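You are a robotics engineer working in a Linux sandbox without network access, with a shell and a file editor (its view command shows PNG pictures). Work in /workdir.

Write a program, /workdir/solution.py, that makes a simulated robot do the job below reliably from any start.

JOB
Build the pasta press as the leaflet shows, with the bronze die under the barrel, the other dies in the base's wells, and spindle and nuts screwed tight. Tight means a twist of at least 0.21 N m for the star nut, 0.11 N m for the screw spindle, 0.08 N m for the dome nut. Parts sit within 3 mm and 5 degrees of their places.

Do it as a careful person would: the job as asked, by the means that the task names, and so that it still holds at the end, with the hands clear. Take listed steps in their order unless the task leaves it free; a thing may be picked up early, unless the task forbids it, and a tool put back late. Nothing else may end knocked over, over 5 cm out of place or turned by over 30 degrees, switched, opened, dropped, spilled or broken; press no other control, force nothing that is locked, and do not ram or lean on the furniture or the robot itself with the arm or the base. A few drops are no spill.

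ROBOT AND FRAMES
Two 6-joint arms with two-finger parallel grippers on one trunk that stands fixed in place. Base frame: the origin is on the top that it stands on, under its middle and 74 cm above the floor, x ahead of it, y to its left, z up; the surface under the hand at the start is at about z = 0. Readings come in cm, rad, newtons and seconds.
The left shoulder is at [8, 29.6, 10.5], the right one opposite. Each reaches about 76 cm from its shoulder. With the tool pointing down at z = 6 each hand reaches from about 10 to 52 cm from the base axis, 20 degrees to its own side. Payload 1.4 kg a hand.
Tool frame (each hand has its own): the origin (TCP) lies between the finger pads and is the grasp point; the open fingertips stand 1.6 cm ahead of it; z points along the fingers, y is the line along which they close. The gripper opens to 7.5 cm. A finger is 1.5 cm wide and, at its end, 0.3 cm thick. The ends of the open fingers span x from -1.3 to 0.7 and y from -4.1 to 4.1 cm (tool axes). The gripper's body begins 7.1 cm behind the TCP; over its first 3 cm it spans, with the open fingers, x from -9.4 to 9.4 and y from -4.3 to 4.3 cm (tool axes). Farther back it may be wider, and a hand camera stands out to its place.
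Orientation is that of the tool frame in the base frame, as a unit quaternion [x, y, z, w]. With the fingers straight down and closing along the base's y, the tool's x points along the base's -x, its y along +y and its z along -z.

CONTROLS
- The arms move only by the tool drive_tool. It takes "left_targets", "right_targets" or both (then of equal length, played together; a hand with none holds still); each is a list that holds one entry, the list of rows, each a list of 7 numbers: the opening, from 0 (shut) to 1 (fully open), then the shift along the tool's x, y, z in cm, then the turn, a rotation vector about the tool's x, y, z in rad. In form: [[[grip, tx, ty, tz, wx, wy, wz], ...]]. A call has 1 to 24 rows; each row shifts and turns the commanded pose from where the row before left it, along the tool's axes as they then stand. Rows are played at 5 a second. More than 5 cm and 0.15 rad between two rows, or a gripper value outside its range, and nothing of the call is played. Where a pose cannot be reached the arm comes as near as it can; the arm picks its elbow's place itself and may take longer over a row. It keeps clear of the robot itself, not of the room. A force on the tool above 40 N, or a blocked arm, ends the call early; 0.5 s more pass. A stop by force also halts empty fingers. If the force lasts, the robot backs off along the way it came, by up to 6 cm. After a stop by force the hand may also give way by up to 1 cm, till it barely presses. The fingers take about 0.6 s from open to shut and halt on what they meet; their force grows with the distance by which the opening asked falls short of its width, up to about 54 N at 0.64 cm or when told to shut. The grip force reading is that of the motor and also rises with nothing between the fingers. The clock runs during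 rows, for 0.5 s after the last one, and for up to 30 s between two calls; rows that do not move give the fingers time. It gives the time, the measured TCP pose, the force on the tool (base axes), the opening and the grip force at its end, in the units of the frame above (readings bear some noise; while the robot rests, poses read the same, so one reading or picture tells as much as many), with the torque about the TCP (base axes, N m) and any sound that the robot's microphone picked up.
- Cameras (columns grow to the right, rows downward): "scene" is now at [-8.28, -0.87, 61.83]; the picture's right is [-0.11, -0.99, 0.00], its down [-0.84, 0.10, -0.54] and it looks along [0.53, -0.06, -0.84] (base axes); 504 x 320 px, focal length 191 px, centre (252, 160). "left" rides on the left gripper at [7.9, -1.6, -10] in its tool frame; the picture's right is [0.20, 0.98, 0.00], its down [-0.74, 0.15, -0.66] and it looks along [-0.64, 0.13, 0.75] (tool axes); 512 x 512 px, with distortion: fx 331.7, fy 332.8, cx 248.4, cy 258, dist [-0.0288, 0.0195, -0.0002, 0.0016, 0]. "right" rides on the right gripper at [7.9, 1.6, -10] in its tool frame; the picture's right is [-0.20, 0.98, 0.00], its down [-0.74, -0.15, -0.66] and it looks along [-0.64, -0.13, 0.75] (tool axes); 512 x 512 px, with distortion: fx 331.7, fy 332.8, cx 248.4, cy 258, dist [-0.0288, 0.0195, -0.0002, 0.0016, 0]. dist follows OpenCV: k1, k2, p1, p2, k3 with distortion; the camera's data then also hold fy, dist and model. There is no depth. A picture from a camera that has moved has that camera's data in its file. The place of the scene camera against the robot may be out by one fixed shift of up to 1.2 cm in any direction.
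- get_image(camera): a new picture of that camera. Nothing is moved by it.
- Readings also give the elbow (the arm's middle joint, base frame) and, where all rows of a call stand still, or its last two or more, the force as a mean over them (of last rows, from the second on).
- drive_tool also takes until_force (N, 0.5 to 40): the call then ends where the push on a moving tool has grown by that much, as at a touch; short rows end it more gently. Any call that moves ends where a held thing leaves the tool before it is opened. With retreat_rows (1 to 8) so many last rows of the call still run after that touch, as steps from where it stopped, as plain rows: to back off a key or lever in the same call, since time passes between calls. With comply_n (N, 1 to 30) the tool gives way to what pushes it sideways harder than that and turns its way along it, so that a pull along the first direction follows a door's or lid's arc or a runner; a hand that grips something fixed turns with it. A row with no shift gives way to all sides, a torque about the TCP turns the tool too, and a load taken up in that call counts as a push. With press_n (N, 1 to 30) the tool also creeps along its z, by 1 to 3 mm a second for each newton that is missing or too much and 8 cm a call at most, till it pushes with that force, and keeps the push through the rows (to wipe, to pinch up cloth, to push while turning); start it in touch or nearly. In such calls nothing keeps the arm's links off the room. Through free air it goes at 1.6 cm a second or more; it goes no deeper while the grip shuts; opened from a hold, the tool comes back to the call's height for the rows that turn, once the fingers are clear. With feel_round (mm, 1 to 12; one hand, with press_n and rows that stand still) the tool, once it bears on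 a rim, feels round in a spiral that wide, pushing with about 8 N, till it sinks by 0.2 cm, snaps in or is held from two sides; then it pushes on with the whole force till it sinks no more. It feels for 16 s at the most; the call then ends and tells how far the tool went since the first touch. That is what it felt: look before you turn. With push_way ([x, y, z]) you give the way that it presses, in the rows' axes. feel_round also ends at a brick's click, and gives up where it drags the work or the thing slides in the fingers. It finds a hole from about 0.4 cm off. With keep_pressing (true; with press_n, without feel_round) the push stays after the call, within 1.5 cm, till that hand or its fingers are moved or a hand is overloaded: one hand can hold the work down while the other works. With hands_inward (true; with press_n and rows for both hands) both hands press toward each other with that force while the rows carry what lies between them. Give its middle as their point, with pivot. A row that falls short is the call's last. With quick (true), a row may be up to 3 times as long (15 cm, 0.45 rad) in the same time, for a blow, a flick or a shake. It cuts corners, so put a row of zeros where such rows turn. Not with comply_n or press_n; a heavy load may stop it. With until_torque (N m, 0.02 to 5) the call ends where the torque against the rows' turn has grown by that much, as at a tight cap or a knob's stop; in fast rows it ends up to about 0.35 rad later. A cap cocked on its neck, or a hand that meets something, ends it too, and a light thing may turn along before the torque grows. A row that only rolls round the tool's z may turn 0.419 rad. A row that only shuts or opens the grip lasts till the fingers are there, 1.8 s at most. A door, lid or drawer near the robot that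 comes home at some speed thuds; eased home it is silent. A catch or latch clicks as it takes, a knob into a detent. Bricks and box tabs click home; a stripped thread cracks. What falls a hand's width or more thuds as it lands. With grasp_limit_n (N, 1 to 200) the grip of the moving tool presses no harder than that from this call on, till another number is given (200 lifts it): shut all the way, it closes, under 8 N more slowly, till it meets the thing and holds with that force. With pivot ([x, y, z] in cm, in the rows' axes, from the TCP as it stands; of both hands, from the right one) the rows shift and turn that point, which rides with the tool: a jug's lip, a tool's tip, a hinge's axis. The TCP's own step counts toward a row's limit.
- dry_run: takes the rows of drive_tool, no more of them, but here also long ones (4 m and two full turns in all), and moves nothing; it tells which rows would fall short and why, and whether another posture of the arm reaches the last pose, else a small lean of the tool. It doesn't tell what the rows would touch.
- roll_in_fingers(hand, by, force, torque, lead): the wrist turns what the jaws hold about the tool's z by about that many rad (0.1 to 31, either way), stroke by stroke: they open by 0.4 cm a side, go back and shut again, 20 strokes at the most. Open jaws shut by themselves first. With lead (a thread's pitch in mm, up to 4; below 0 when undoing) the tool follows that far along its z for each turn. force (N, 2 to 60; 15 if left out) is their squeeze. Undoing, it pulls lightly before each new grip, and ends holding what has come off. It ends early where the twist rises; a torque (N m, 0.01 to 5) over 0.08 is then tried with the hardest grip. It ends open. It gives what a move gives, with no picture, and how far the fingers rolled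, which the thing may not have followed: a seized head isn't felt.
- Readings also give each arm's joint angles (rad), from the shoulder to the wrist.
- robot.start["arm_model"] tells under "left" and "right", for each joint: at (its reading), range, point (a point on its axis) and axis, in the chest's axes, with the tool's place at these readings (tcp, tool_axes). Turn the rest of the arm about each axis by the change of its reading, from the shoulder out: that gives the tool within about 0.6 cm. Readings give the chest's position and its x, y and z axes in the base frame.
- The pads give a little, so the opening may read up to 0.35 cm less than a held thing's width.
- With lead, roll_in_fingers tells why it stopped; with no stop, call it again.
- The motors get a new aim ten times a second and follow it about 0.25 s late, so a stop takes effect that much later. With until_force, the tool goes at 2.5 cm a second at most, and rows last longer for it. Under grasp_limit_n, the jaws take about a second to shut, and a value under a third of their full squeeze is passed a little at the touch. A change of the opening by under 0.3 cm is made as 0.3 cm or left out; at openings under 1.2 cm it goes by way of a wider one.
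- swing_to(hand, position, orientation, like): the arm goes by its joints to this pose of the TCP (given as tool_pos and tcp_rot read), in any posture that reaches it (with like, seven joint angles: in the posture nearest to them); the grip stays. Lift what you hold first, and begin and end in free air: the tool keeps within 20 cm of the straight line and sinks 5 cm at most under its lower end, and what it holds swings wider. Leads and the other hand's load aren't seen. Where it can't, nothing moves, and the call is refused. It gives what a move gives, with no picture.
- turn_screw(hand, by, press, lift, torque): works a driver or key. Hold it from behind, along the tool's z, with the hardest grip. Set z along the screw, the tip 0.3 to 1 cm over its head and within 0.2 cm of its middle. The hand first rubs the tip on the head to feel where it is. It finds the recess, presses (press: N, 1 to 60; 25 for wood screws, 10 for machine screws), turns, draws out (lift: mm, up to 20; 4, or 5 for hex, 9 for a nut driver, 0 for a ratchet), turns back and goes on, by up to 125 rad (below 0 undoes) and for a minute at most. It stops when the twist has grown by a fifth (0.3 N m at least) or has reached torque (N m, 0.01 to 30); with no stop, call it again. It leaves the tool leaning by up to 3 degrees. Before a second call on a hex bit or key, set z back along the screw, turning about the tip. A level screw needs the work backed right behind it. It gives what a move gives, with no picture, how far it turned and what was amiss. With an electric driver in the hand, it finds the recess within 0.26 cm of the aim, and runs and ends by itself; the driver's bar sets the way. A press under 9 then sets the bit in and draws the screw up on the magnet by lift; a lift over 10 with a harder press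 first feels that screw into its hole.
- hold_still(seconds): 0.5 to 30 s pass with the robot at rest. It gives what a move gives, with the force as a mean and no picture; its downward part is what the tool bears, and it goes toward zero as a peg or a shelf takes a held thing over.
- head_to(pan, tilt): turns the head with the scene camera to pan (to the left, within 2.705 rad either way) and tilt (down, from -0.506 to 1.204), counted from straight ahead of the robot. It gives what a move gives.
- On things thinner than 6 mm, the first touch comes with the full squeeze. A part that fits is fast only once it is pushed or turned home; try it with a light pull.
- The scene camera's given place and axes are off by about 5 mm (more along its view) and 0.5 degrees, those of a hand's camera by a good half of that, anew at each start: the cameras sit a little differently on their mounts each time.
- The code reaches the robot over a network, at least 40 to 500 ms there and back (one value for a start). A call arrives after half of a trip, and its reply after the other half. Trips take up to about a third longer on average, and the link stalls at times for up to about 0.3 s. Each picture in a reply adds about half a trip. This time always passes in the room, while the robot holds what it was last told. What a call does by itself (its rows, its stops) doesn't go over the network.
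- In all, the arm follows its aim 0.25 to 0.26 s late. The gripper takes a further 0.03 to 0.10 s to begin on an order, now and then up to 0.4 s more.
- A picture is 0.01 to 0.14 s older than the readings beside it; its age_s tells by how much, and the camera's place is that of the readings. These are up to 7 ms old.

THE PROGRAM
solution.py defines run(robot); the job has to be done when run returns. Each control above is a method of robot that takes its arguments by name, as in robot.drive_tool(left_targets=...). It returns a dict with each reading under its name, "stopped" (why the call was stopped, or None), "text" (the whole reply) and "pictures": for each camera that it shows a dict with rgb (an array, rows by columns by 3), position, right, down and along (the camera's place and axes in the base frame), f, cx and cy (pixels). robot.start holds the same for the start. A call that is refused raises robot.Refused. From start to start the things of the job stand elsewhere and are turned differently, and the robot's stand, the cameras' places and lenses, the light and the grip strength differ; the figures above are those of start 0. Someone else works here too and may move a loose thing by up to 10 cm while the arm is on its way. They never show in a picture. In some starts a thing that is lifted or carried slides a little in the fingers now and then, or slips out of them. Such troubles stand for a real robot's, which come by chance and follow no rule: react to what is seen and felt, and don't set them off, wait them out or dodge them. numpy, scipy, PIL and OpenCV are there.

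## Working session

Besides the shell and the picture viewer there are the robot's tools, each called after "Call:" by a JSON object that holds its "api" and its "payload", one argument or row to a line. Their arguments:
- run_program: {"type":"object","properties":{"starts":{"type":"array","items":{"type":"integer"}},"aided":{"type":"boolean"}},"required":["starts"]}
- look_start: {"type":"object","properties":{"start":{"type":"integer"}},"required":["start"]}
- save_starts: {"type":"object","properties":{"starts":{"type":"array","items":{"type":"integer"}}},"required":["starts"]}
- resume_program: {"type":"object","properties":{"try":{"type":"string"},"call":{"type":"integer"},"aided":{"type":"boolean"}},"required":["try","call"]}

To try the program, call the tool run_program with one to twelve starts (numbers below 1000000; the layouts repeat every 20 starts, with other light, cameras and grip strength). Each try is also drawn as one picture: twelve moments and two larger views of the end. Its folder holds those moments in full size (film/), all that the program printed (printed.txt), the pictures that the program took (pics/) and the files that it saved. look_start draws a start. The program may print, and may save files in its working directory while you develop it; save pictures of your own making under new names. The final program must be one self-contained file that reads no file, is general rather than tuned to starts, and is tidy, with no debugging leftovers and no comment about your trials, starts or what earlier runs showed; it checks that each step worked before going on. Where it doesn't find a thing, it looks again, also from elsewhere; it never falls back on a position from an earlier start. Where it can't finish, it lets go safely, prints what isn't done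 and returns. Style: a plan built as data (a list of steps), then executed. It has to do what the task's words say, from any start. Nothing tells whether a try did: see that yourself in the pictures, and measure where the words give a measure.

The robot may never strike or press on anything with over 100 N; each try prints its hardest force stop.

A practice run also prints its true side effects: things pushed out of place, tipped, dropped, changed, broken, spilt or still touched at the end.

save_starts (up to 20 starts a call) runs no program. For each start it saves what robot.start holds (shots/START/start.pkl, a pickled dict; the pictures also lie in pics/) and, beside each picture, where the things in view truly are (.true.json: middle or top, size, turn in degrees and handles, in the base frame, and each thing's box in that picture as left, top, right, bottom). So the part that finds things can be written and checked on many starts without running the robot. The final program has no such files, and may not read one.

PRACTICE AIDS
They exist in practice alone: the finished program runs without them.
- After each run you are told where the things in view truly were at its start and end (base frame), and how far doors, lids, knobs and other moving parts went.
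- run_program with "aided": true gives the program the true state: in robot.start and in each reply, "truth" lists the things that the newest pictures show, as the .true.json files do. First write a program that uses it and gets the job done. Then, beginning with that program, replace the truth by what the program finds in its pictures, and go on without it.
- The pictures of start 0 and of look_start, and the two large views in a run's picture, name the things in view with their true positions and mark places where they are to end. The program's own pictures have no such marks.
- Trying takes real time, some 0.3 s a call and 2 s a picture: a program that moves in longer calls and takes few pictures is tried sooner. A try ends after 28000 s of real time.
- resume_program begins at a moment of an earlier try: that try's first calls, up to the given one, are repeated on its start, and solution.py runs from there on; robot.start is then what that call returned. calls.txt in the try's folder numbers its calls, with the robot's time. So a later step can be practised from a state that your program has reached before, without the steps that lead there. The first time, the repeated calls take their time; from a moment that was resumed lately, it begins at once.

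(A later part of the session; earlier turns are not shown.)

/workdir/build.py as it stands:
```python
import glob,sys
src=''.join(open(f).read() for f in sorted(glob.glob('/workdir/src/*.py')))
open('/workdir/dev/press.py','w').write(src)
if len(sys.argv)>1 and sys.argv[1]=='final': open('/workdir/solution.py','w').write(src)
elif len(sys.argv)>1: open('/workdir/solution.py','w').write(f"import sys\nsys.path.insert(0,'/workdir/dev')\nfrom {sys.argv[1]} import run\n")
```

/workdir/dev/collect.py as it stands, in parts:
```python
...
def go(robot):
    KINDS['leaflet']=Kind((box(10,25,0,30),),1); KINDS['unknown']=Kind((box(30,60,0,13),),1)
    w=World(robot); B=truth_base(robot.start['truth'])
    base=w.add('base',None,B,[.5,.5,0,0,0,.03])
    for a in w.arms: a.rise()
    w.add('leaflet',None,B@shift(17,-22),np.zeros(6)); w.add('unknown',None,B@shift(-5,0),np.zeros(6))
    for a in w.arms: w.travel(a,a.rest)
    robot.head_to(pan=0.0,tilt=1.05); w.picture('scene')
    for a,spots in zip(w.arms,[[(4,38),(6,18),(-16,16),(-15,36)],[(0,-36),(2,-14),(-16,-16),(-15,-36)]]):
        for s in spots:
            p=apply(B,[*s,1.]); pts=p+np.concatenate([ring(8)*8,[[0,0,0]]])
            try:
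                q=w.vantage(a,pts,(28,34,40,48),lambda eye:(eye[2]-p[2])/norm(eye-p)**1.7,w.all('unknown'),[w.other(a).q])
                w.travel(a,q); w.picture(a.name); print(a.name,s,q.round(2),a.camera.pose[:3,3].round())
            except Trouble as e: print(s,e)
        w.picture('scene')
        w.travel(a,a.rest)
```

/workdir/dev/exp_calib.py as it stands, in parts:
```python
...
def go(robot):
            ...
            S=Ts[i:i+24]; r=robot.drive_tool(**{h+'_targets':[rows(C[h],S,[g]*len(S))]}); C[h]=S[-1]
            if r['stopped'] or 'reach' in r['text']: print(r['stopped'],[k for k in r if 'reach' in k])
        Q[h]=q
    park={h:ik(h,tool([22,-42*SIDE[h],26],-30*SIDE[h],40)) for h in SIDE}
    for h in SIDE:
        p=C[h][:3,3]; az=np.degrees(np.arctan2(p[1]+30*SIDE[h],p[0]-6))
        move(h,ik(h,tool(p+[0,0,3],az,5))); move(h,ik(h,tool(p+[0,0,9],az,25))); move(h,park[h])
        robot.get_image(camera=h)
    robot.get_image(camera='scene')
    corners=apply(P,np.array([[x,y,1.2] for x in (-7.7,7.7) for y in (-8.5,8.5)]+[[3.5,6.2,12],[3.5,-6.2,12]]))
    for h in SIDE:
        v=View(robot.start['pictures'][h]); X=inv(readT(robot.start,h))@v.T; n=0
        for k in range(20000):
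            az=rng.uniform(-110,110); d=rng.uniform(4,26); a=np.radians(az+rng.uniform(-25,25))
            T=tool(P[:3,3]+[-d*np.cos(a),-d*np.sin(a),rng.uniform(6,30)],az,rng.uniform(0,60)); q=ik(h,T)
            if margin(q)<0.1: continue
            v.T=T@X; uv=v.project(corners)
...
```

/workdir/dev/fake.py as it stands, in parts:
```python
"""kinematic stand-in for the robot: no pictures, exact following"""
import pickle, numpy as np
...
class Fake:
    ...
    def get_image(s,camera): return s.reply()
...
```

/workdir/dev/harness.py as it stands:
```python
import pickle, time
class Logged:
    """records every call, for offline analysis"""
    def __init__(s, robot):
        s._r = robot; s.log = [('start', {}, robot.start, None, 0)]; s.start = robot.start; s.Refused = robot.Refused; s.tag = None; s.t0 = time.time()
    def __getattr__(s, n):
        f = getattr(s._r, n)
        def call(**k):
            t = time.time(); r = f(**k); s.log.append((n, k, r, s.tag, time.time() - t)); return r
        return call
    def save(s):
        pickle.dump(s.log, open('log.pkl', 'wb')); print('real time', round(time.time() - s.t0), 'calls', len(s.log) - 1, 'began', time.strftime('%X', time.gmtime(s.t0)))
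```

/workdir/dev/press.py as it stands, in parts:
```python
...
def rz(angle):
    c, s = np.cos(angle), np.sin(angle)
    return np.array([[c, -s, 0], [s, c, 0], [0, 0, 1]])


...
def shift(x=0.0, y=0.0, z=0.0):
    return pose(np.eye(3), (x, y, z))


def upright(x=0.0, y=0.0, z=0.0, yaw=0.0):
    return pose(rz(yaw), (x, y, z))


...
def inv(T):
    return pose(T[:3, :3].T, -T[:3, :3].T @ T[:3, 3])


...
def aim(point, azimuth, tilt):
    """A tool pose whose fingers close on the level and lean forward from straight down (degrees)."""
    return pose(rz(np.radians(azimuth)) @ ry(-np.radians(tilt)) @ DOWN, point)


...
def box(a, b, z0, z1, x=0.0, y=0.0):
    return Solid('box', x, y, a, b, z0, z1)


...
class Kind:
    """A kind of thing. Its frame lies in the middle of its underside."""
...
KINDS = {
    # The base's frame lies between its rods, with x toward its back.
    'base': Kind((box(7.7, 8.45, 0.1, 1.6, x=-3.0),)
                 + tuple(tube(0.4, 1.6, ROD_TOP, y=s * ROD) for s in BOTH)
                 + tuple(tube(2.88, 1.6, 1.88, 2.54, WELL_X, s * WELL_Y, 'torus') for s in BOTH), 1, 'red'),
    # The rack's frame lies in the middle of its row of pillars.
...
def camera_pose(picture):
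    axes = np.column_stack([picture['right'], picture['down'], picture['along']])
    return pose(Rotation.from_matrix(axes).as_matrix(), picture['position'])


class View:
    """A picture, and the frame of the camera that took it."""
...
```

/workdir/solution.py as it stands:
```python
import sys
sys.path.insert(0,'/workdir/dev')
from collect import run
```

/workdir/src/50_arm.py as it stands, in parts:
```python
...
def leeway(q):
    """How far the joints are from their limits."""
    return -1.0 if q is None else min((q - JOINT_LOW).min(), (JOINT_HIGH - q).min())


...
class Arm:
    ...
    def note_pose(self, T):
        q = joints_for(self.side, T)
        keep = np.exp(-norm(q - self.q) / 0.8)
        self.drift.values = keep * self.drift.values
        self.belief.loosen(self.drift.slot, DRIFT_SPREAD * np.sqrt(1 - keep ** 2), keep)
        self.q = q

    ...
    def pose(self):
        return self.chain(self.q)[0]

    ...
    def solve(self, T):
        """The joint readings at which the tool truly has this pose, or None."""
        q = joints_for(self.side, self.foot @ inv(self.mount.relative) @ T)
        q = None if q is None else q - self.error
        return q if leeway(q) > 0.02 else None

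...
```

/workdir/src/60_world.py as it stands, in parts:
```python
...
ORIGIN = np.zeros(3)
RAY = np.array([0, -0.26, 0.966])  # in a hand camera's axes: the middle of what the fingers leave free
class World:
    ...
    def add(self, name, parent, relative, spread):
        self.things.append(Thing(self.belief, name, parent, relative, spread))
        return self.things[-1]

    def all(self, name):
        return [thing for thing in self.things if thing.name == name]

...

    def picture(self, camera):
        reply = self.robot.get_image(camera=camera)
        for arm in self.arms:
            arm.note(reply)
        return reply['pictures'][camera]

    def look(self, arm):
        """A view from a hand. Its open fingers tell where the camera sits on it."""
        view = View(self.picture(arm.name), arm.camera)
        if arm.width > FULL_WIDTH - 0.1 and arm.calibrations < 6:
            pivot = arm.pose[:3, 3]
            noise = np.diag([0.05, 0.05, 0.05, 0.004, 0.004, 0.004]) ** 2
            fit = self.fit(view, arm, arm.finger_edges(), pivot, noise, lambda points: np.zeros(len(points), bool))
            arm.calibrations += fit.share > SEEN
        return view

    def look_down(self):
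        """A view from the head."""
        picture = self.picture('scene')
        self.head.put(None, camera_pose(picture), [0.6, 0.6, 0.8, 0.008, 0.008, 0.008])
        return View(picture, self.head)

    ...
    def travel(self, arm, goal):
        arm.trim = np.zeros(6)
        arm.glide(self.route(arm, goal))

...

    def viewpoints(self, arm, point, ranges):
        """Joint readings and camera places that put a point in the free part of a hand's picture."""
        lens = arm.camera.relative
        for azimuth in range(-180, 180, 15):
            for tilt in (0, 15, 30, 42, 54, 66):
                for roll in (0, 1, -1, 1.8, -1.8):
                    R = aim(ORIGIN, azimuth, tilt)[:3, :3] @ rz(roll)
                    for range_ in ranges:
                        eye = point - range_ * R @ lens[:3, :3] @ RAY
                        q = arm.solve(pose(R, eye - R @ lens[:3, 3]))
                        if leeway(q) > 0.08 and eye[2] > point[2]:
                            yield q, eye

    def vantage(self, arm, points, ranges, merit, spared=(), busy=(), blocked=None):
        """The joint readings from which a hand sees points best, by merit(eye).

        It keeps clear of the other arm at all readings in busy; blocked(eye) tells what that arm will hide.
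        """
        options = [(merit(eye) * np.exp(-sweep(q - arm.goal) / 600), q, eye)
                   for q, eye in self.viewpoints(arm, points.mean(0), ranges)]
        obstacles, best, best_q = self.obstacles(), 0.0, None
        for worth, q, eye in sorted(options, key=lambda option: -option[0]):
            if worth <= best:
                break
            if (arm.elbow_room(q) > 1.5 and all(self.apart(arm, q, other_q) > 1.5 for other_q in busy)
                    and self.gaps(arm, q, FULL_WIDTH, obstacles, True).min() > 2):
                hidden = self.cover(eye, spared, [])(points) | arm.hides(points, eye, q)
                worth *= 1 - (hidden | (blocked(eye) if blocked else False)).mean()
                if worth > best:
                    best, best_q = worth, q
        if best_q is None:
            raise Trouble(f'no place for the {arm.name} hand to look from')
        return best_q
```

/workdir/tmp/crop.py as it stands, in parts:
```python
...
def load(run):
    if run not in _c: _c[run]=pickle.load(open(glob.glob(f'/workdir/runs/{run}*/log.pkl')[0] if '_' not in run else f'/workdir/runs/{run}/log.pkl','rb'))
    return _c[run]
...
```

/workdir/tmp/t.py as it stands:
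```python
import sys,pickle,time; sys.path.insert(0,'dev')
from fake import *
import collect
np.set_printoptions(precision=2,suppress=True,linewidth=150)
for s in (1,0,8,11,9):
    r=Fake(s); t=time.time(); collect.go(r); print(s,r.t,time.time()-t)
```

```bash
cd /workdir && python3 - <<'E'
p='/workdir/src/60_world.py'; s=open(p).read()
a=s.index("    def viewpoints("); b=s.index("    def vantage(")
s=s[:a]+'''    def viewpoints(self, arm, point, ranges):
        """Joint readings and camera places that put a point in the free part of a hand's picture."""
        lens, (x, y, _) = arm.camera.relative, point - arm.foot[:3, 3]
        for azimuth, tilt, roll, range_ in self.random.uniform([-120, -15, -1.25, ranges[0]], [120, 70, 1.25, ranges[1]],
                                                               (2500, 4)):
            R = aim(ORIGIN, np.degrees(np.arctan2(y, x)) + azimuth, tilt)[:3, :3] @ rz(roll ** 3)
            eye = point - range_ * R @ lens[:3, :3] @ RAY
            q = arm.solve(pose(R, eye - R @ lens[:3, 3]))
            if leeway(q) > 0.08 and eye[2] > point[2]:
                yield q, eye

'''+s[b:]
open(p,'w').write(s)
p='/workdir/dev/collect.py'; s=open(p).read()
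s=s.replace("box(30,60,0,13)","box(30,60,0,7)").replace("(28,34,40,48)","(24,42)")
s=s.replace("    for a in w.arms: w.travel(a,a.rest)","""    KINDS['tall']=Kind((box(9,13,0,13),),1)
    pil=[t for t in robot.start['truth'] if 'pillar' in t['name']]
    w.add('tall',None,upright(*np.mean([t['centre'][:2] for t in pil],0),0,np.radians(pil[0]['yaw']+90))@shift(-3),np.zeros(6))
    for a in w.arms: w.travel(a,a.rest)""")
s=s.replace("w.all('unknown')","w.all('unknown')+w.all('tall')").replace("**1.7","**1.5")
open(p,'w').write(s)
E
python3 build.py collect; python3 tmp/t.py
```

```text
left (4, 38) [-0.76  0.24  1.39  1.44  1.35  1.87] [43. 48. 30.]
left (6, 18) [-0.05  0.01  1.57  1.39  1.44  1.2 ] [33. 19. 30.]
(-16, 16) no place for the left hand to look from
left (-15, 36) [-0.45 -0.35  2.15  1.39  1.83 -1.42] [13. 48. 25.]
right (0, -36) [ 0.37 -0.23  2.06  1.08  1.75 -1.23] [ 27. -34.  23.]
right (2, -14) [0.67 0.06 1.55 1.21 1.48 1.32] [22. -1. 29.]
right (-16, -16) [0.79 0.   1.83 1.32 1.36 1.44] [16. -1. 25.]
right (-15, -36) [ 0.37 -0.33  2.09  1.44  1.59 -0.45] [ 13. -31.  23.]
1 72.90000000000033 4.6390838623046875
left (4, 38) [ 0.19 -0.37  2.15  1.4   1.34  1.37] [19. 14. 25.]
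left (6, 18) [ 0.77 -0.13  1.78  1.13  1.49  1.7 ] [20. -1. 30.]
left (-16, 16) [1.2  0.49 1.17 1.44 1.37 1.76] [ 10. -16.  26.]
left (-15, 36) [ 1.3  -0.19  1.96  1.35  1.32  0.63] [-0. 14. 25.]
right (0, -36) [-0.36  0.68  0.81  1.45  1.5  -1.74] [ 45. -58.  24.]
right (2, -14) [-0.04  0.1   1.71  1.05  1.42  0.92] [ 33. -20.  23.]
right (-16, -16) [-0.52  0.14  1.69  1.43  1.42  0.97] [ 32. -31.  24.]
right (-15, -36) [-0.6   0.42  1.26  1.31  1.63  1.87] [ 49. -46.  24.]
0 82.60000000000043 5.107451677322388
left (4, 38) [-0.68  0.12  1.39  1.38  1.37  1.06] [35. 38. 32.]
left (6, 18) [ 0.15  0.16  1.51  1.44  1.78 -1.7 ] [39. 39. 29.]
(-16, 16) no place for the left hand to look from
left (-15, 36) [-0.77  0.04  1.78  1.39  1.71 -1.73] [17. 58. 24.]
right (0, -36) [ 0.78 -0.22  2.03  1.33  1.82 -1.  ] [ 23. -28.  25.]
right (2, -14) [0.89 0.08 1.66 1.09 1.59 1.12] [16.  0. 23.]
right (-16, -16) [1.06 0.06 1.76 1.26 1.33 1.87] [12.  6. 25.]
(-15, -36) no place for the right hand to look from
8 72.80000000000035 5.726221084594727
left (4, 38) [ 1.02 -0.36  2.1   1.45  1.49  0.78] [ 2. 16. 24.]
left (6, 18) [ 0.69 -0.3   1.97  1.11  1.35  1.41] [15.  5. 28.]
left (-16, 16) [1.38 0.55 1.08 1.39 1.61 1.43] [  2. -14.  23.]
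left (-15, 36) [ 1.09 -0.29  2.21  1.09  0.88  0.45] [ 2. 16. 23.]
right (0, -36) [-0.23  0.85  0.6   1.35  1.36  1.34] [ 56. -28.  26.]
right (2, -14) [-0.04  0.26  1.6   1.02  1.19  0.82] [ 36. -19.  23.]
right (-16, -16) [-0.36  0.36  1.43  1.45  1.38  0.88] [ 37. -29.  24.]
right (-15, -36) [-0.37  0.42  1.33  1.05  1.61  1.98] [ 55. -38.  24.]
11 78.60000000000038 5.229845285415649
left (4, 38) [-0.42  0.25  1.36  1.45  1.76 -1.94] [34. 57. 29.]
left (6, 18) [-0.2   0.11  1.57  1.45  1.41  1.74] [41. 24. 28.]
(-16, 16) no place for the left hand to look from
left (-15, 36) [-0.8   0.1   1.73  1.45  1.73 -0.81] [12. 49. 25.]
right (0, -36) [ 1.04 -0.42  2.16  1.43  1.81 -0.85] [ 17. -29.  25.]
right (2, -14) [1.13 0.12 1.56 1.3  1.76 1.67] [11.  7. 24.]
right (-16, -16) [1.27 0.18 1.55 1.45 1.37 1.75] [ 4.  8. 26.]
(-15, -36) no place for the right hand to look from
9 84.40000000000046 11.174224615097046
```

Call:
{"api": "run_program", "payload": {
  "starts": [100,101,102,103,104,105,106,107,108,109],
  "aided": true
}}

```text
start 100: the program crashed; ended at 17 s after 6 calls; force stops 0; side effects: none; picture: runs/011_start100/film.png
truly, at the start (base frame, cm): press base middle [33.1, -17.1, 10.8], turned -59.0 degrees; short pillar middle [38.2, 12.0, 3.6], turned -48.0 degrees; long pillar middle [34.5, 16.1, 5.6], turned -48.0 degrees; brass washer middle [29.9, 11.9, 1.8], turned -48.0 degrees; short pillar middle [45.5, 3.8, 3.6], turned -48.0 degrees; long pillar middle [41.8, 7.9, 5.6], turned -48.0 degrees; brass washer middle [33.6, 7.8, 1.8], turned -48.0 degrees; die plate middle [46.2, -34.2, 0.7], turned -50.0 degrees; crosshead bar middle [15.5, -5.6, 1.1], turned -63.0 degrees; bronze die middle [50.2, -22.6, 0.7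], turned -54.0 degrees; white die middle [55.1, -27.1, 0.7], turned -45.0 degrees; steel die middle [15.0, 25.2, 0.7], turned -28.0 degrees; brass barrel middle [60.3, -33.7, 3.1], turned -41.0 degrees; nylon piston middle [43.0, -43.8, 2.5], turned -56.0 degrees; hand wheel middle [67.8, -43.2, 1.2], turned -41.0 degrees; star nut middle [21.6, 7.8, 1.0], turned -68.0 degrees
truly, at the end (base frame, cm): press base middle [33.1, -17.1, 10.8], turned -59.0 degrees; short pillar middle [38.2, 12.0, 3.6], turned -48.0 degrees; long pillar middle [34.5, 16.1, 5.6], turned -48.0 degrees; brass washer middle [29.9, 11.9, 1.8], turned -48.0 degrees; short pillar middle [45.5, 3.8, 3.6], turned -48.0 degrees; long pillar middle [41.8, 7.9, 5.6], turned -48.0 degrees; brass washer middle [33.6, 7.8, 1.8], turned -48.0 degrees; die plate middle [46.2, -34.2, 0.7], turned -50.0 degrees; crosshead bar middle [15.5, -5.6, 1.1], turned -63.0 degrees; bronze die middle [50.2, -22.6, 0.7], turned -54.0 degrees; white die middle [55.1, -27.1, 0.7], turned -45.0 degrees; steel die middle [15.0, 25.2, 0.7], turned -28.0 degrees; brass barrel middle [60.3, -33.7, 3.1], turned -41.0 degrees; nylon piston middle [43.0, -43.8, 2.5], turned -56.0 degrees; hand wheel middle [67.8, -43.2, 1.2], turned -41.0 degrees; star nut middle [21.6, 7.8, 1.0], turned -68.0 degrees
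real time 15 calls 6 began 09:38:52
Traceback (most recent call last):
  File "/workdir/dev/collect.py", line 9, in run
    try: go(robot)
         ~~^^^^^^^
  File "/workdir/dev/collect.py", line 21, in go
    robot.head_to(pan=0.0,tilt=1.05); w.picture('scene')
                                      ~~~~~~~~~^^^^^^^^^
  File "/workdir/dev/press.py", line 911, in picture
    arm.note(reply)
    ~~~~~~~~^^^^^^^
  File "/workdir/dev/press.py", line 708, in note
    self.note_pose(self.read_pose(reply))
                   ~~~~~~~~~~~~~~^^^^^^^
  File "/workdir/dev/press.py", line 698, in read_pose
    return pose(Rotation.from_quat(reply[self.name + '_tcp_rot']).as_matrix(), reply[self.name + '_tool_pos'])
                                   ~~~~~^^^^^^^^^^^^^^^^^^^^^^^^
KeyError: 'left_tcp_rot'

start 101: the program crashed; ended at 17 s after 6 calls; force stops 0; side effects: none; picture: runs/011_start101/film.png
truly, at the start (base frame, cm): press base middle [31.0, 10.1, 10.8], turned -87.0 degrees; short pillar middle [42.7, 36.8, 3.6], turned -77.0 degrees; long pillar middle [41.5, 42.2, 5.6], turned -77.0 degrees; brass washer middle [35.5, 40.8, 1.8], turned -77.0 degrees; short pillar middle [45.2, 26.1, 3.6], turned -77.0 degrees; long pillar middle [43.9, 31.4, 5.6], turned -77.0 degrees; brass washer middle [36.7, 35.4, 1.8], turned -77.0 degrees; die plate middle [17.4, -11.3, 0.7], turned -121.0 degrees; crosshead bar middle [13.4, 16.6, 1.1], turned -91.0 degrees; bronze die middle [34.0, -4.5, 0.7], turned -110.0 degrees; white die middle [34.0, -12.7, 0.7], turned -85.0 degrees; brass barrel middle [36.3, -20.2, 3.1], turned -91.0 degrees; nylon piston middle [27.4, -25.3, 2.5], turned -108.0 degrees; hand wheel middle [33.0, -35.9, 1.2],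 turned -86.0 degrees; star nut middle [18.8, 32.4, 1.0], turned -78.0 degrees; screw spindle middle [38.2, 27.4, 6.8], turned -77.0 degrees
truly, at the end (base frame, cm): press base middle [31.0, 10.1, 10.8], turned -87.0 degrees; short pillar middle [42.7, 36.8, 3.6], turned -77.0 degrees; long pillar middle [41.5, 42.2, 5.6], turned -77.0 degrees; brass washer middle [35.5, 40.8, 1.8], turned -77.0 degrees; short pillar middle [45.2, 26.1, 3.6], turned -77.0 degrees; long pillar middle [43.9, 31.4, 5.6], turned -77.0 degrees; brass washer middle [36.7, 35.4, 1.8], turned -77.0 degrees; die plate middle [17.4, -11.3, 0.7], turned -121.0 degrees; crosshead bar middle [13.4, 16.6, 1.1], turned -91.0 degrees; bronze die middle [34.0, -4.5, 0.7], turned -110.0 degrees; white die middle [34.0, -12.7, 0.7], turned -85.0 degrees; steel die middle [31.0, 51.2, 0.7], turned -66.0 degrees; brass barrel middle [36.3, -20.2, 3.1], turned -91.0 degrees; nylon piston middle [27.4, -25.3, 2.5], turned -108.0 degrees; hand wheel middle [33.0, -35.9, 1.2], turned -86.0 degrees; star nut middle [18.8, 32.4, 1.0], turned -78.0 degrees
real time 18 calls 6 began 09:38:26
Traceback (most recent call last):
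  File "/workdir/dev/collect.py", line 9, in run
    try: go(robot)
         ~~^^^^^^^
  File "/workdir/dev/collect.py", line 21, in go
    robot.head_to(pan=0.0,tilt=1.05); w.picture('scene')
                                      ~~~~~~~~~^^^^^^^^^
  File "/workdir/dev/press.py", line 911, in picture
    arm.note(reply)
    ~~~~~~~~^^^^^^^
  File "/workdir/dev/press.py", line 708, in note
    self.note_pose(self.read_pose(reply))
                   ~~~~~~~~~~~~~~^^^^^^^
  File "/workdir/dev/press.py", line 698, in read_pose
    return pose(Rotation.from_quat(reply[self.name + '_tcp_rot']).as_matrix(), reply[self.name + '_tool_pos'])
                                   ~~~~~^^^^^^^^^^^^^^^^^^^^^^^^
KeyError: 'left_tcp_rot'

start 102: the program crashed; ended at 18 s after 6 calls; force stops 0; side effects: none; picture: runs/011_start102/film.png
truly, at the start (base frame, cm): press base middle [27.5, 7.8, 10.8], turned -92.0 degrees; short pillar middle [46.8, 28.8, 3.6], turned -93.0 degrees; long pillar middle [47.1, 34.3, 5.6], turned -93.0 degrees; brass washer middle [40.9, 34.6, 1.8], turned -93.0 degrees; short pillar middle [46.3, 17.9, 3.6], turned -93.0 degrees; long pillar middle [46.5, 23.3, 5.6], turned -93.0 degrees; brass washer middle [40.6, 29.1, 1.8], turned -93.0 degrees; die plate middle [18.3, -10.8, 0.7], turned -50.0 degrees; crosshead bar middle [14.8, 24.3, 1.1], turned -90.0 degrees; bronze die middle [37.8, -6.0, 0.7], turned -77.0 degrees; white die middle [36.4, -13.7, 0.7], turned -96.0 degrees; steel die middle [39.7, 42.4, 0.7], turned -66.0 degrees; brass barrel middle [36.9, -22.3, 3.1], turned -95.0 degrees; nylon piston middle [24.0, -24.0, 2.5], turned -105.0 degrees; hand wheel middle [34.6, -34.1, 1.2], turned -88.0 degrees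; star nut middle [11.4, 42.4, 1.0], turned -117.0 degrees
truly, at the end (base frame, cm): press base middle [27.5, 7.8, 10.8], turned -92.0 degrees; short pillar middle [46.8, 28.8, 3.6], turned -93.0 degrees; long pillar middle [47.1, 34.3, 5.6], turned -93.0 degrees; brass washer middle [40.9, 34.6, 1.8], turned -93.0 degrees; short pillar middle [46.3, 17.9, 3.6], turned -93.0 degrees; long pillar middle [46.5, 23.3, 5.6], turned -93.0 degrees; brass washer middle [40.6, 29.1, 1.8], turned -93.0 degrees; die plate middle [18.3, -10.8, 0.7], turned -50.0 degrees; crosshead bar middle [14.8, 24.3, 1.1], turned -90.0 degrees; bronze die middle [37.8, -6.0, 0.7], turned -77.0 degrees; white die middle [36.4, -13.7, 0.7], turned -96.0 degrees; steel die middle [39.7, 42.4, 0.7], turned -66.0 degrees; brass barrel middle [36.9, -22.3, 3.1], turned -95.0 degrees; nylon piston middle [24.0, -24.0, 2.5], turned -105.0 degrees; hand wheel middle [34.6, -34.1, 1.2], turned -88.0 degrees; star nut middle [26.0, 50.9, 1.0], turned -74.0 degrees
real time 11 calls 6 began 09:39:13
Traceback (most recent call last):
  File "/workdir/dev/collect.py", line 9, in run
    try: go(robot)
         ~~^^^^^^^
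  File "/workdir/dev/collect.py", line 21, in go
    robot.head_to(pan=0.0,tilt=1.05); w.picture('scene')
                                      ~~~~~~~~~^^^^^^^^^
  File "/workdir/dev/press.py", line 911, in picture
    arm.note(reply)
    ~~~~~~~~^^^^^^^
  File "/workdir/dev/press.py", line 708, in note
    self.note_pose(self.read_pose(reply))
                   ~~~~~~~~~~~~~~^^^^^^^
  File "/workdir/dev/press.py", line 698, in read_pose
    return pose(Rotation.from_quat(reply[self.name + '_tcp_rot']).as_matrix(), reply[self.name + '_tool_pos'])
                                   ~~~~~^^^^^^^^^^^^^^^^^^^^^^^^
KeyError: 'left_tcp_rot'

start 103: the program crashed; ended at 20 s after 6 calls; force stops 0; side effects: none; picture: runs/011_start103/film.png
truly, at the start (base frame, cm): press base middle [27.6, 7.8, 10.8], turned -89.0 degrees; short pillar middle [43.6, 37.2, 3.6], turned -78.0 degrees; long pillar middle [42.5, 42.5, 5.6], turned -78.0 degrees; brass washer middle [36.4, 41.3, 1.8], turned -78.0 degrees; short pillar middle [45.8, 26.4, 3.6], turned -78.0 degrees; long pillar middle [44.7, 31.8, 5.6], turned -78.0 degrees; brass washer middle [37.5, 35.9, 1.8], turned -78.0 degrees; die plate middle [24.4, -11.8, 0.7], turned -94.0 degrees; crosshead bar middle [28.8, 31.4, 1.1], turned -92.0 degrees; bronze die middle [43.5, 4.7, 0.7], turned -78.0 degrees; white die middle [37.0, -6.7, 0.7], turned -98.0 degrees; steel die middle [34.5, 51.4, 0.7], turned -59.0 degrees; brass barrel middle [36.0, -21.7, 3.1], turned -96.0 degrees; nylon piston middle [15.3, -26.6, 2.5], turned -76.0 degrees; hand wheel middle [34.0, -35.3, 1.2], turned -80.0 degrees; star nut middle [25.3, 49.1, 1.0], turned -118.0 degrees
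truly, at the end (base frame, cm): press base middle [27.6, 7.8, 10.8], turned -89.0 degrees; short pillar middle [43.6, 37.2, 3.6], turned -78.0 degrees; long pillar middle [42.5, 42.5, 5.6], turned -78.0 degrees; brass washer middle [36.4, 41.3, 1.8], turned -78.0 degrees; short pillar middle [45.8, 26.4, 3.6], turned -78.0 degrees; long pillar middle [44.7, 31.8, 5.6], turned -78.0 degrees; brass washer middle [37.5, 35.9, 1.8], turned -78.0 degrees; die plate middle [24.4, -11.8, 0.7], turned -94.0 degrees; crosshead bar middle [28.8, 31.4, 1.1], turned -92.0 degrees; bronze die middle [43.5, 4.7, 0.7], turned -78.0 degrees; white die middle [37.0, -6.7, 0.7], turned -98.0 degrees; steel die middle [34.5, 51.4, 0.7], turned -59.0 degrees; brass barrel middle [36.0, -21.7, 3.1], turned -96.0 degrees; nylon piston middle [15.3, -26.6, 2.5], turned -76.0 degrees; hand wheel middle [34.0, -35.3, 1.2], turned -80.0 degrees; star nut middle [25.3, 49.1, 1.0], turned -118.0 degrees
real time 12 calls 6 began 09:39:13
Traceback (most recent call last):
  File "/workdir/dev/collect.py", line 9, in run
    try: go(robot)
         ~~^^^^^^^
  File "/workdir/dev/collect.py", line 21, in go
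    robot.head_to(pan=0.0,tilt=1.05); w.picture('scene')
                                      ~~~~~~~~~^^^^^^^^^
  File "/workdir/dev/press.py", line 911, in picture
    arm.note(reply)
    ~~~~~~~~^^^^^^^
  File "/workdir/dev/press.py", line 708, in note
    self.note_pose(self.read_pose(reply))
                   ~~~~~~~~~~~~~~^^^^^^^
  File "/workdir/dev/press.py", line 698, in read_pose
    return pose(Rotation.from_quat(reply[self.name + '_tcp_rot']).as_matrix(), reply[self.name + '_tool_pos'])
                                   ~~~~~^^^^^^^^^^^^^^^^^^^^^^^^
KeyError: 'left_tcp_rot'

start 104: the program crashed; ended at 17 s after 6 calls; force stops 0; side effects: none; picture: runs/011_start104/film.png
truly, at the start (base frame, cm): press base middle [30.0, 9.5, 10.8], turned -82.0 degrees; short pillar middle [42.5, 37.9, 3.6], turned -54.0 degrees; long pillar middle [39.2, 42.3, 5.6], turned -54.0 degrees; brass washer middle [34.2, 38.6, 1.8], turned -54.0 degrees; short pillar middle [49.0, 29.0, 3.6], turned -54.0 degrees; long pillar middle [45.7, 33.4, 5.6], turned -54.0 degrees; brass washer middle [37.5, 34.2, 1.8], turned -54.0 degrees; die plate middle [24.8, -10.5, 0.7], turned -106.0 degrees; crosshead bar middle [15.0, 17.3, 1.1], turned -81.0 degrees; bronze die middle [42.1, -5.7, 0.7], turned -82.0 degrees; white die middle [38.3, -13.7, 0.7], turned -71.0 degrees; brass barrel middle [35.8, -22.0, 3.1], turned -79.0 degrees; nylon piston middle [17.4, -24.5, 2.5], turned -102.0 degrees; hand wheel middle [34.2, -36.4, 1.2], turned -72.0 degrees; star nut middle [23.3, 51.2, 1.0], turned -105.0 degrees; screw spindle middle [42.1, 27.4, 6.8], turned -54.0 degrees
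truly, at the end (base frame, cm): press base middle [30.0, 9.5, 10.8], turned -82.0 degrees; short pillar middle [42.5, 37.9, 3.6], turned -54.0 degrees; long pillar middle [39.2, 42.3, 5.6], turned -54.0 degrees; brass washer middle [34.2, 38.6, 1.8], turned -54.0 degrees; short pillar middle [49.0, 29.0, 3.6], turned -54.0 degrees; long pillar middle [45.7, 33.4, 5.6], turned -54.0 degrees; brass washer middle [37.5, 34.2, 1.8], turned -54.0 degrees; die plate middle [24.8, -10.5, 0.7], turned -106.0 degrees; crosshead bar middle [15.0, 17.3, 1.1], turned -81.0 degrees; bronze die middle [42.1, -5.7, 0.7], turned -82.0 degrees; white die middle [38.3, -13.7, 0.7], turned -71.0 degrees; steel die middle [29.7, 50.5, 0.7], turned -87.0 degrees; brass barrel middle [35.8, -22.0, 3.1], turned -79.0 degrees; nylon piston middle [17.4, -24.5, 2.5], turned -102.0 degrees; hand wheel middle [34.2, -36.4, 1.2], turned -72.0 degrees; star nut middle [15.3, 42.8, 1.0], turned -67.0 degrees
real time 19 calls 6 began 09:38:26
Traceback (most recent call last):
  File "/workdir/dev/collect.py", line 9, in run
    try: go(robot)
         ~~^^^^^^^
  File "/workdir/dev/collect.py", line 21, in go
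    robot.head_to(pan=0.0,tilt=1.05); w.picture('scene')
                                      ~~~~~~~~~^^^^^^^^^
  File "/workdir/dev/press.py", line 911, in picture
    arm.note(reply)
    ~~~~~~~~^^^^^^^
  File "/workdir/dev/press.py", line 708, in note
    self.note_pose(self.read_pose(reply))
                   ~~~~~~~~~~~~~~^^^^^^^
  File "/workdir/dev/press.py", line 698, in read_pose
    return pose(Rotation.from_quat(reply[self.name + '_tcp_rot']).as_matrix(), reply[self.name + '_tool_pos'])
                                   ~~~~~^^^^^^^^^^^^^^^^^^^^^^^^
KeyError: 'left_tcp_rot'

start 105: the program crashed; ended at 16 s after 6 calls; force stops 0; side effects: none; picture: runs/011_start105/film.png
truly, at the start (base frame, cm): press base middle [26.2, 7.6, 10.8], turned -90.0 degrees; short pillar middle [51.6, 25.2, 3.6], turned -92.0 degrees; long pillar middle [51.8, 30.7, 5.6], turned -92.0 degrees; brass washer middle [45.6, 30.8, 1.8], turned -92.0 degrees; short pillar middle [51.3, 14.2, 3.6], turned -92.0 degrees; long pillar middle [51.5, 19.7, 5.6], turned -92.0 degrees; brass washer middle [45.4, 25.3, 1.8], turned -92.0 degrees; die plate middle [19.6, -11.6, 0.7], turned -85.0 degrees; crosshead bar middle [30.3, 28.0, 1.1], turned -68.0 degrees; bronze die middle [34.2, -5.7, 0.7], turned -82.0 degrees; white die middle [34.8, -13.1, 0.7], turned -90.0 degrees; steel die middle [39.2, 42.2, 0.7], turned -64.0 degrees; brass barrel middle [34.8, -20.2, 3.1], turned -83.0 degrees; nylon piston middle [14.8, -25.9, 2.5], turned -97.0 degrees; hand wheel middle [32.4, -34.5, 1.2], turned -89.0 degrees; star nut middle [21.2, 35.4, 1.0], turned -61.0 degrees
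truly, at the end (base frame, cm): press base middle [26.2, 7.6, 10.8], turned -90.0 degrees; short pillar middle [51.6, 25.2, 3.6], turned -92.0 degrees; long pillar middle [51.8, 30.7, 5.6], turned -92.0 degrees; brass washer middle [45.6, 30.8, 1.8], turned -92.0 degrees; short pillar middle [51.3, 14.2, 3.6], turned -92.0 degrees; long pillar middle [51.5, 19.7, 5.6], turned -92.0 degrees; brass washer middle [45.4, 25.3, 1.8], turned -92.0 degrees; die plate middle [19.6, -11.6, 0.7], turned -85.0 degrees; crosshead bar middle [30.3, 28.0, 1.1], turned -68.0 degrees; bronze die middle [34.2, -5.7, 0.7], turned -82.0 degrees; white die middle [34.8, -13.1, 0.7], turned -90.0 degrees; steel die middle [39.2, 42.2, 0.7], turned -64.0 degrees; brass barrel middle [34.8, -20.2, 3.1], turned -83.0 degrees; nylon piston middle [14.8, -25.9, 2.5], turned -97.0 degrees; hand wheel middle [32.4, -34.5, 1.2], turned -89.0 degrees; star nut middle [21.2, 35.4, 1.0], turned -61.0 degrees
real time 15 calls 6 began 09:38:52
Traceback (most recent call last):
  File "/workdir/dev/collect.py", line 9, in run
    try: go(robot)
         ~~^^^^^^^
  File "/workdir/dev/collect.py", line 21, in go
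    robot.head_to(pan=0.0,tilt=1.05); w.picture('scene')
                                      ~~~~~~~~~^^^^^^^^^
  File "/workdir/dev/press.py", line 911, in picture
    arm.note(reply)
    ~~~~~~~~^^^^^^^
  File "/workdir/dev/press.py", line 708, in note
    self.note_pose(self.read_pose(reply))
                   ~~~~~~~~~~~~~~^^^^^^^
  File "/workdir/dev/press.py", line 698, in read_pose
    return pose(Rotation.from_quat(reply[self.name + '_tcp_rot']).as_matrix(), reply[self.name + '_tool_pos'])
                                   ~~~~~^^^^^^^^^^^^^^^^^^^^^^^^
KeyError: 'left_tcp_rot'

start 106: the program crashed; ended at 17 s after 6 calls; force stops 0; side effects: none; picture: runs/011_start106/film.png
truly, at the start (base frame, cm): press base middle [33.9, 10.4, 10.8], turned -82.0 degrees; short pillar middle [46.3, 36.8, 3.6], turned -88.0 degrees; long pillar middle [46.1, 42.3, 5.6], turned -88.0 degrees; brass washer middle [39.9, 42.1, 1.8], turned -88.0 degrees; short pillar middle [46.7, 25.8, 3.6], turned -88.0 degrees; long pillar middle [46.5, 31.3, 5.6], turned -88.0 degrees; brass washer middle [40.1, 36.6, 1.8], turned -88.0 degrees; die plate middle [15.2, -11.2, 0.7], turned -98.0 degrees; crosshead bar middle [26.8, 31.1, 1.1], turned -76.0 degrees; bronze die middle [39.9, -4.6, 0.7], turned -94.0 degrees; white die middle [40.2, -12.6, 0.7], turned -51.0 degrees; brass barrel middle [35.6, -22.6, 3.1], turned -95.0 degrees; nylon piston middle [25.4, -16.3, 2.5], turned -60.0 degrees; hand wheel middle [37.8, -34.1, 1.2], turned -114.0 degrees; star nut middle [11.2, 42.1, 1.0], turned -67.0 degrees; star nut middle [26.1, 53.9, 1.0], turned -58.0 degrees
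truly, at the end (base frame, cm): press base middle [33.9, 10.4, 10.8], turned -82.0 degrees; short pillar middle [46.3, 36.8, 3.6], turned -88.0 degrees; long pillar middle [46.1, 42.3, 5.6], turned -88.0 degrees; brass washer middle [39.9, 42.1, 1.8], turned -88.0 degrees; short pillar middle [46.7, 25.8, 3.6], turned -88.0 degrees; long pillar middle [46.5, 31.3, 5.6], turned -88.0 degrees; brass washer middle [40.1, 36.6, 1.8], turned -88.0 degrees; die plate middle [15.2, -11.2, 0.7], turned -98.0 degrees; crosshead bar middle [26.8, 31.1, 1.1], turned -76.0 degrees; bronze die middle [39.9, -4.6, 0.7], turned -94.0 degrees; white die middle [40.2, -12.6, 0.7], turned -51.0 degrees; steel die middle [38.6, 51.5, 0.7], turned -84.0 degrees; brass barrel middle [35.6, -22.6, 3.1], turned -95.0 degrees; nylon piston middle [25.4, -16.3, 2.5], turned -60.0 degrees; hand wheel middle [37.8, -34.1, 1.2], turned -114.0 degrees; star nut middle [26.1, 53.9, 1.0], turned -58.0 degrees
real time 19 calls 6 began 09:38:26
Traceback (most recent call last):
  File "/workdir/dev/collect.py", line 9, in run
    try: go(robot)
         ~~^^^^^^^
  File "/workdir/dev/collect.py", line 21, in go
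    robot.head_to(pan=0.0,tilt=1.05); w.picture('scene')
                                      ~~~~~~~~~^^^^^^^^^
  File "/workdir/dev/press.py", line 911, in picture
    arm.note(reply)
    ~~~~~~~~^^^^^^^
  File "/workdir/dev/press.py", line 708, in note
    self.note_pose(self.read_pose(reply))
                   ~~~~~~~~~~~~~~^^^^^^^
  File "/workdir/dev/press.py", line 698, in read_pose
    return pose(Rotation.from_quat(reply[self.name + '_tcp_rot']).as_matrix(), reply[self.name + '_tool_pos'])
                                   ~~~~~^^^^^^^^^^^^^^^^^^^^^^^^
KeyError: 'left_tcp_rot'

start 107: the program crashed; ended at 16 s after 6 calls; force stops 0; side effects: none; picture: runs/011_start107/film.png
truly, at the start (base frame, cm): press base middle [29.5, 14.4, 10.8], turned -75.0 degrees; short pillar middle [42.0, 39.5, 3.6], turned -116.0 degrees; long pillar middle [44.4, 44.5, 5.6], turned -116.0 degrees; brass washer middle [38.8, 47.2, 1.8], turned -116.0 degrees; short pillar middle [37.1, 29.6, 3.6], turned -116.0 degrees; long pillar middle [39.5, 34.6, 5.6], turned -116.0 degrees; brass washer middle [36.4, 42.3, 1.8], turned -116.0 degrees; die plate middle [17.9, -5.5, 0.7], turned -86.0 degrees; crosshead bar middle [22.6, 34.5, 1.1], turned -97.0 degrees; bronze die middle [47.7, 12.9, 0.7], turned -83.0 degrees; white die middle [30.9, -2.1, 0.7], turned -102.0 degrees; brass barrel middle [34.7, -16.6, 3.1], turned -81.0 degrees; nylon piston middle [20.3, -17.7, 2.5], turned -82.0 degrees; hand wheel middle [31.9, -31.7, 1.2], turned -81.0 degrees; star nut middle [15.5, 44.8, 1.0], turned -115.0 degrees; star nut middle [26.6, 54.5, 1.0], turned -98.0 degrees
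truly, at the end (base frame, cm): press base middle [29.5, 14.4, 10.8], turned -75.0 degrees; short pillar middle [42.0, 39.5, 3.6], turned -116.0 degrees; long pillar middle [44.4, 44.5, 5.6], turned -116.0 degrees; brass washer middle [38.8, 47.2, 1.8], turned -116.0 degrees; short pillar middle [37.1, 29.6, 3.6], turned -116.0 degrees; long pillar middle [39.5, 34.6, 5.6], turned -116.0 degrees; brass washer middle [36.4, 42.3, 1.8], turned -116.0 degrees; die plate middle [17.9, -5.5, 0.7], turned -86.0 degrees; crosshead bar middle [22.6, 34.5, 1.1], turned -97.0 degrees; bronze die middle [47.7, 12.9, 0.7], turned -83.0 degrees; white die middle [30.9, -2.1, 0.7], turned -102.0 degrees; steel die middle [36.3, 57.1, 0.7], turned -109.0 degrees; brass barrel middle [34.7, -16.6, 3.1], turned -81.0 degrees; nylon piston middle [20.3, -17.7, 2.5], turned -82.0 degrees; hand wheel middle [31.9, -31.7, 1.2], turned -81.0 degrees; star nut middle [15.5, 44.8, 1.0], turned -115.0 degrees
real time 16 calls 6 began 09:38:50
Traceback (most recent call last):
  File "/workdir/dev/collect.py", line 9, in run
    try: go(robot)
         ~~^^^^^^^
  File "/workdir/dev/collect.py", line 21, in go
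    robot.head_to(pan=0.0,tilt=1.05); w.picture('scene')
                                      ~~~~~~~~~^^^^^^^^^
  File "/workdir/dev/press.py", line 911, in picture
    arm.note(reply)
    ~~~~~~~~^^^^^^^
  File "/workdir/dev/press.py", line 708, in note
    self.note_pose(self.read_pose(reply))
                   ~~~~~~~~~~~~~~^^^^^^^
  File "/workdir/dev/press.py", line 698, in read_pose
    return pose(Rotation.from_quat(reply[self.name + '_tcp_rot']).as_matrix(), reply[self.name + '_tool_pos'])
                                   ~~~~~^^^^^^^^^^^^^^^^^^^^^^^^
KeyError: 'left_tcp_rot'

start 108: the program crashed; ended at 19 s after 6 calls; force stops 0; side effects: none; picture: runs/011_start108/film.png
truly, at the start (base frame, cm): press base middle [28.5, 14.8, 10.8], turned -97.0 degrees; short pillar middle [35.8, 42.6, 3.6], turned -79.0 degrees; long pillar middle [34.7, 48.1, 5.6], turned -86.0 degrees; brass washer middle [28.7, 46.9, 1.8], turned -79.0 degrees; short pillar middle [37.9, 31.9, 3.6], turned -78.0 degrees; long pillar middle [36.8, 37.3, 5.6], turned -78.0 degrees; die plate middle [13.6, -0.5, 0.7], turned -81.0 degrees; crosshead bar middle [14.9, 24.5, 1.1], turned -93.0 degrees; bronze die middle [35.2, 0.3, 0.7], turned -72.0 degrees; white die middle [26.0, -8.6, 0.7], turned -116.0 degrees; steel die middle [33.5, 56.4, 0.7], turned -97.0 degrees; brass barrel middle [31.4, -16.6, 3.1], turned -87.0 degrees; nylon piston middle [9.3, -13.5, 2.5], turned -77.0 degrees; hand wheel middle [29.7, -30.3, 1.2], turned -66.0 degrees; star nut middle [7.0, 45.6, 1.0], turned -60.0 degrees; screw spindle middle [31.0, 33.4, 6.8], turned -79.0 degrees
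truly, at the end (base frame, cm): press base middle [28.5, 14.8, 10.8], turned -97.0 degrees; short pillar middle [35.8, 42.6, 3.6], turned -79.0 degrees; long pillar middle [34.7, 48.1, 5.6], turned -86.0 degrees; brass washer middle [28.7, 46.9, 1.8], turned -79.0 degrees; short pillar middle [37.9, 31.9, 3.6], turned -78.0 degrees; long pillar middle [36.8, 37.3, 5.6], turned -78.0 degrees; brass washer middle [29.7, 41.4, 1.8], turned -79.0 degrees; die plate middle [13.6, -0.5, 0.7], turned -81.0 degrees; crosshead bar middle [14.9, 24.5, 1.1], turned -93.0 degrees; bronze die middle [35.2, 0.3, 0.7], turned -72.0 degrees; white die middle [26.0, -8.6, 0.7], turned -116.0 degrees; steel die middle [33.5, 56.4, 0.7], turned -97.0 degrees; brass barrel middle [31.4, -16.6, 3.1], turned -87.0 degrees; nylon piston middle [9.3, -13.5, 2.5], turned -77.0 degrees; hand wheel middle [29.7, -30.3, 1.2], turned -66.0 degrees; screw spindle middle [31.0, 33.4, 6.8], turned -79.0 degrees
real time 17 calls 6 began 09:38:54
Traceback (most recent call last):
  File "/workdir/dev/collect.py", line 9, in run
    try: go(robot)
         ~~^^^^^^^
  File "/workdir/dev/collect.py", line 21, in go
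    robot.head_to(pan=0.0,tilt=1.05); w.picture('scene')
                                      ~~~~~~~~~^^^^^^^^^
  File "/workdir/dev/press.py", line 911, in picture
    arm.note(reply)
    ~~~~~~~~^^^^^^^
  File "/workdir/dev/press.py", line 708, in note
    self.note_pose(self.read_pose(reply))
                   ~~~~~~~~~~~~~~^^^^^^^
  File "/workdir/dev/press.py", line 698, in read_pose
    return pose(Rotation.from_quat(reply[self.name + '_tcp_rot']).as_matrix(), reply[self.name + '_tool_pos'])
                                   ~~~~~^^^^^^^^^^^^^^^^^^^^^^^^
KeyError: 'left_tcp_rot'

start 109: the program crashed; ended at 16 s after 6 calls; force stops 0; side effects: none; picture: runs/011_start109/film.png
truly, at the start (base frame, cm): press base middle [23.9, 14.0, 10.8], turned -100.0 degrees; short pillar middle [36.3, 39.0, 3.6], turned -95.0 degrees; long pillar middle [36.8, 44.5, 5.6], turned -95.0 degrees; brass washer middle [30.6, 45.0, 1.8], turned -95.0 degrees; short pillar middle [35.4, 28.0, 3.6], turned -95.0 degrees; long pillar middle [35.9, 33.5, 5.6], turned -95.0 degrees; brass washer middle [30.1, 39.5, 1.8], turned -95.0 degrees; die plate middle [12.9, -5.9, 0.7], turned -88.0 degrees; crosshead bar middle [19.0, 36.2, 1.1], turned -98.0 degrees; bronze die middle [31.1, -0.1, 0.7], turned -91.0 degrees; white die middle [23.4, -9.0, 0.7], turned -74.0 degrees; brass barrel middle [33.0, -17.4, 3.1], turned -72.0 degrees; nylon piston middle [15.9, -17.8, 2.5], turned -92.0 degrees; hand wheel middle [30.3, -30.8, 1.2], turned -99.0 degrees; star nut middle [14.1, 48.4, 1.0], turned -104.0 degrees; star nut middle [7.1, 44.9, 1.0], turned -115.0 degrees
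truly, at the end (base frame, cm): press base middle [23.9, 14.0, 10.8], turned -100.0 degrees; short pillar middle [36.3, 39.0, 3.6], turned -95.0 degrees; long pillar middle [36.8, 44.5, 5.6], turned -95.0 degrees; brass washer middle [30.6, 45.0, 1.8], turned -95.0 degrees; short pillar middle [35.4, 28.0, 3.6], turned -95.0 degrees; long pillar middle [35.9, 33.5, 5.6], turned -95.0 degrees; brass washer middle [30.1, 39.5, 1.8], turned -95.0 degrees; die plate middle [12.9, -5.9, 0.7], turned -88.0 degrees; crosshead bar middle [19.0, 36.2, 1.1], turned -98.0 degrees; bronze die middle [31.1, -0.1, 0.7], turned -91.0 degrees; white die middle [23.4, -9.0, 0.7], turned -74.0 degrees; steel die middle [29.3, 56.0, 0.7], turned -104.0 degrees; brass barrel middle [33.0, -17.4, 3.1], turned -72.0 degrees; nylon piston middle [15.9, -17.8, 2.5], turned -92.0 degrees; hand wheel middle [30.3, -30.8, 1.2], turned -99.0 degrees; screw spindle middle [29.1, 31.3, 6.8], turned -96.0 degrees
real time 19 calls 6 began 09:38:26
Traceback (most recent call last):
  File "/workdir/dev/collect.py", line 9, in run
    try: go(robot)
         ~~^^^^^^^
  File "/workdir/dev/collect.py", line 21, in go
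    robot.head_to(pan=0.0,tilt=1.05); w.picture('scene')
                                      ~~~~~~~~~^^^^^^^^^
  File "/workdir/dev/press.py", line 911, in picture
    arm.note(reply)
    ~~~~~~~~^^^^^^^
  File "/workdir/dev/press.py", line 708, in note
    self.note_pose(self.read_pose(reply))
                   ~~~~~~~~~~~~~~^^^^^^^
  File "/workdir/dev/press.py", line 698, in read_pose
    return pose(Rotation.from_quat(reply[self.name + '_tcp_rot']).as_matrix(), reply[self.name + '_tool_pos'])
                                   ~~~~~^^^^^^^^^^^^^^^^^^^^^^^^
KeyError: 'left_tcp_rot'
```

```bash
cd /workdir && python3 - <<'E'
import pickle,sys
L=pickle.load(open('runs/011_start101/log.pkl','rb'))
print(L[1][2]['left_tcp_rot'],L[1][2]['left_tool_pos'])
print({k:v for k,v in L[-1][2].items() if k not in('pictures','truth')})
print({k:v for k,v in L[0][2]['pictures']['left'].items() if k!='rgb'})
print(L[-2][2].keys())
p='/workdir/src/60_world.py'; s=open(p).read()
a=s.index("    def picture("); b=s.index("    def look(")
s=s[:a]+s[b:]
s=s.replace('''        view = View(self.picture(arm.name), arm.camera)
''','''        picture = self.robot.get_image(camera=arm.name)['pictures'][arm.name]
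        arm.note_pose(camera_pose(picture) @ inv(arm.lens))
        view = View(picture, arm.camera)
''').replace("self.picture('scene')","self.robot.get_image(camera='scene')['pictures']['scene']")
open(p,'w').write(s)
p='/workdir/dev/collect.py'; s=open(p).read()
s=s.replace("w.picture('scene')","robot.get_image(camera='scene')").replace("w.picture(a.name)","robot.get_image(camera=a.name)")
open(p,'w').write(s)
E
python3 build.py collect
```

```text
[0.0, 0.954, -0.008, 0.299] [39.8, 29.39, 23.44]
{'stopped': None, 'text': 'taken', 'taken': ''}
{'position': array([31.89, 27.69, 21.83]), 'right': array([-0.2057,  0.9786, -0.0086]), 'down': array([0.7393, 0.1612, 0.6538]), 'along': array([ 0.6412,  0.1281, -0.7567]), 'f': 331.7, 'cx': 248.4, 'cy': 258.0, 'fy': 332.8, 'dist': array([-0.0288,  0.0195, -0.0002,  0.0016,  0.    ]), 'model': 'radial', 'age_s': 0.023}
dict_keys(['stopped', 'text', 't', 'left_tool_pos', 'left_tcp_rot', 'left_force', 'left_wrist_torque', 'left_grip_width', 'left_grip_force', 'left_joint angles', 'left_elbow', 'right_tool_pos', 'right_tcp_rot', 'right_force', 'right_wrist_torque', 'right_grip_width', 'right_grip_force', 'right_joint angles', 'right_elbow', 'chest position', 'chest axes', 'head pan, tilt', 'truth', 'pictures'])
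```

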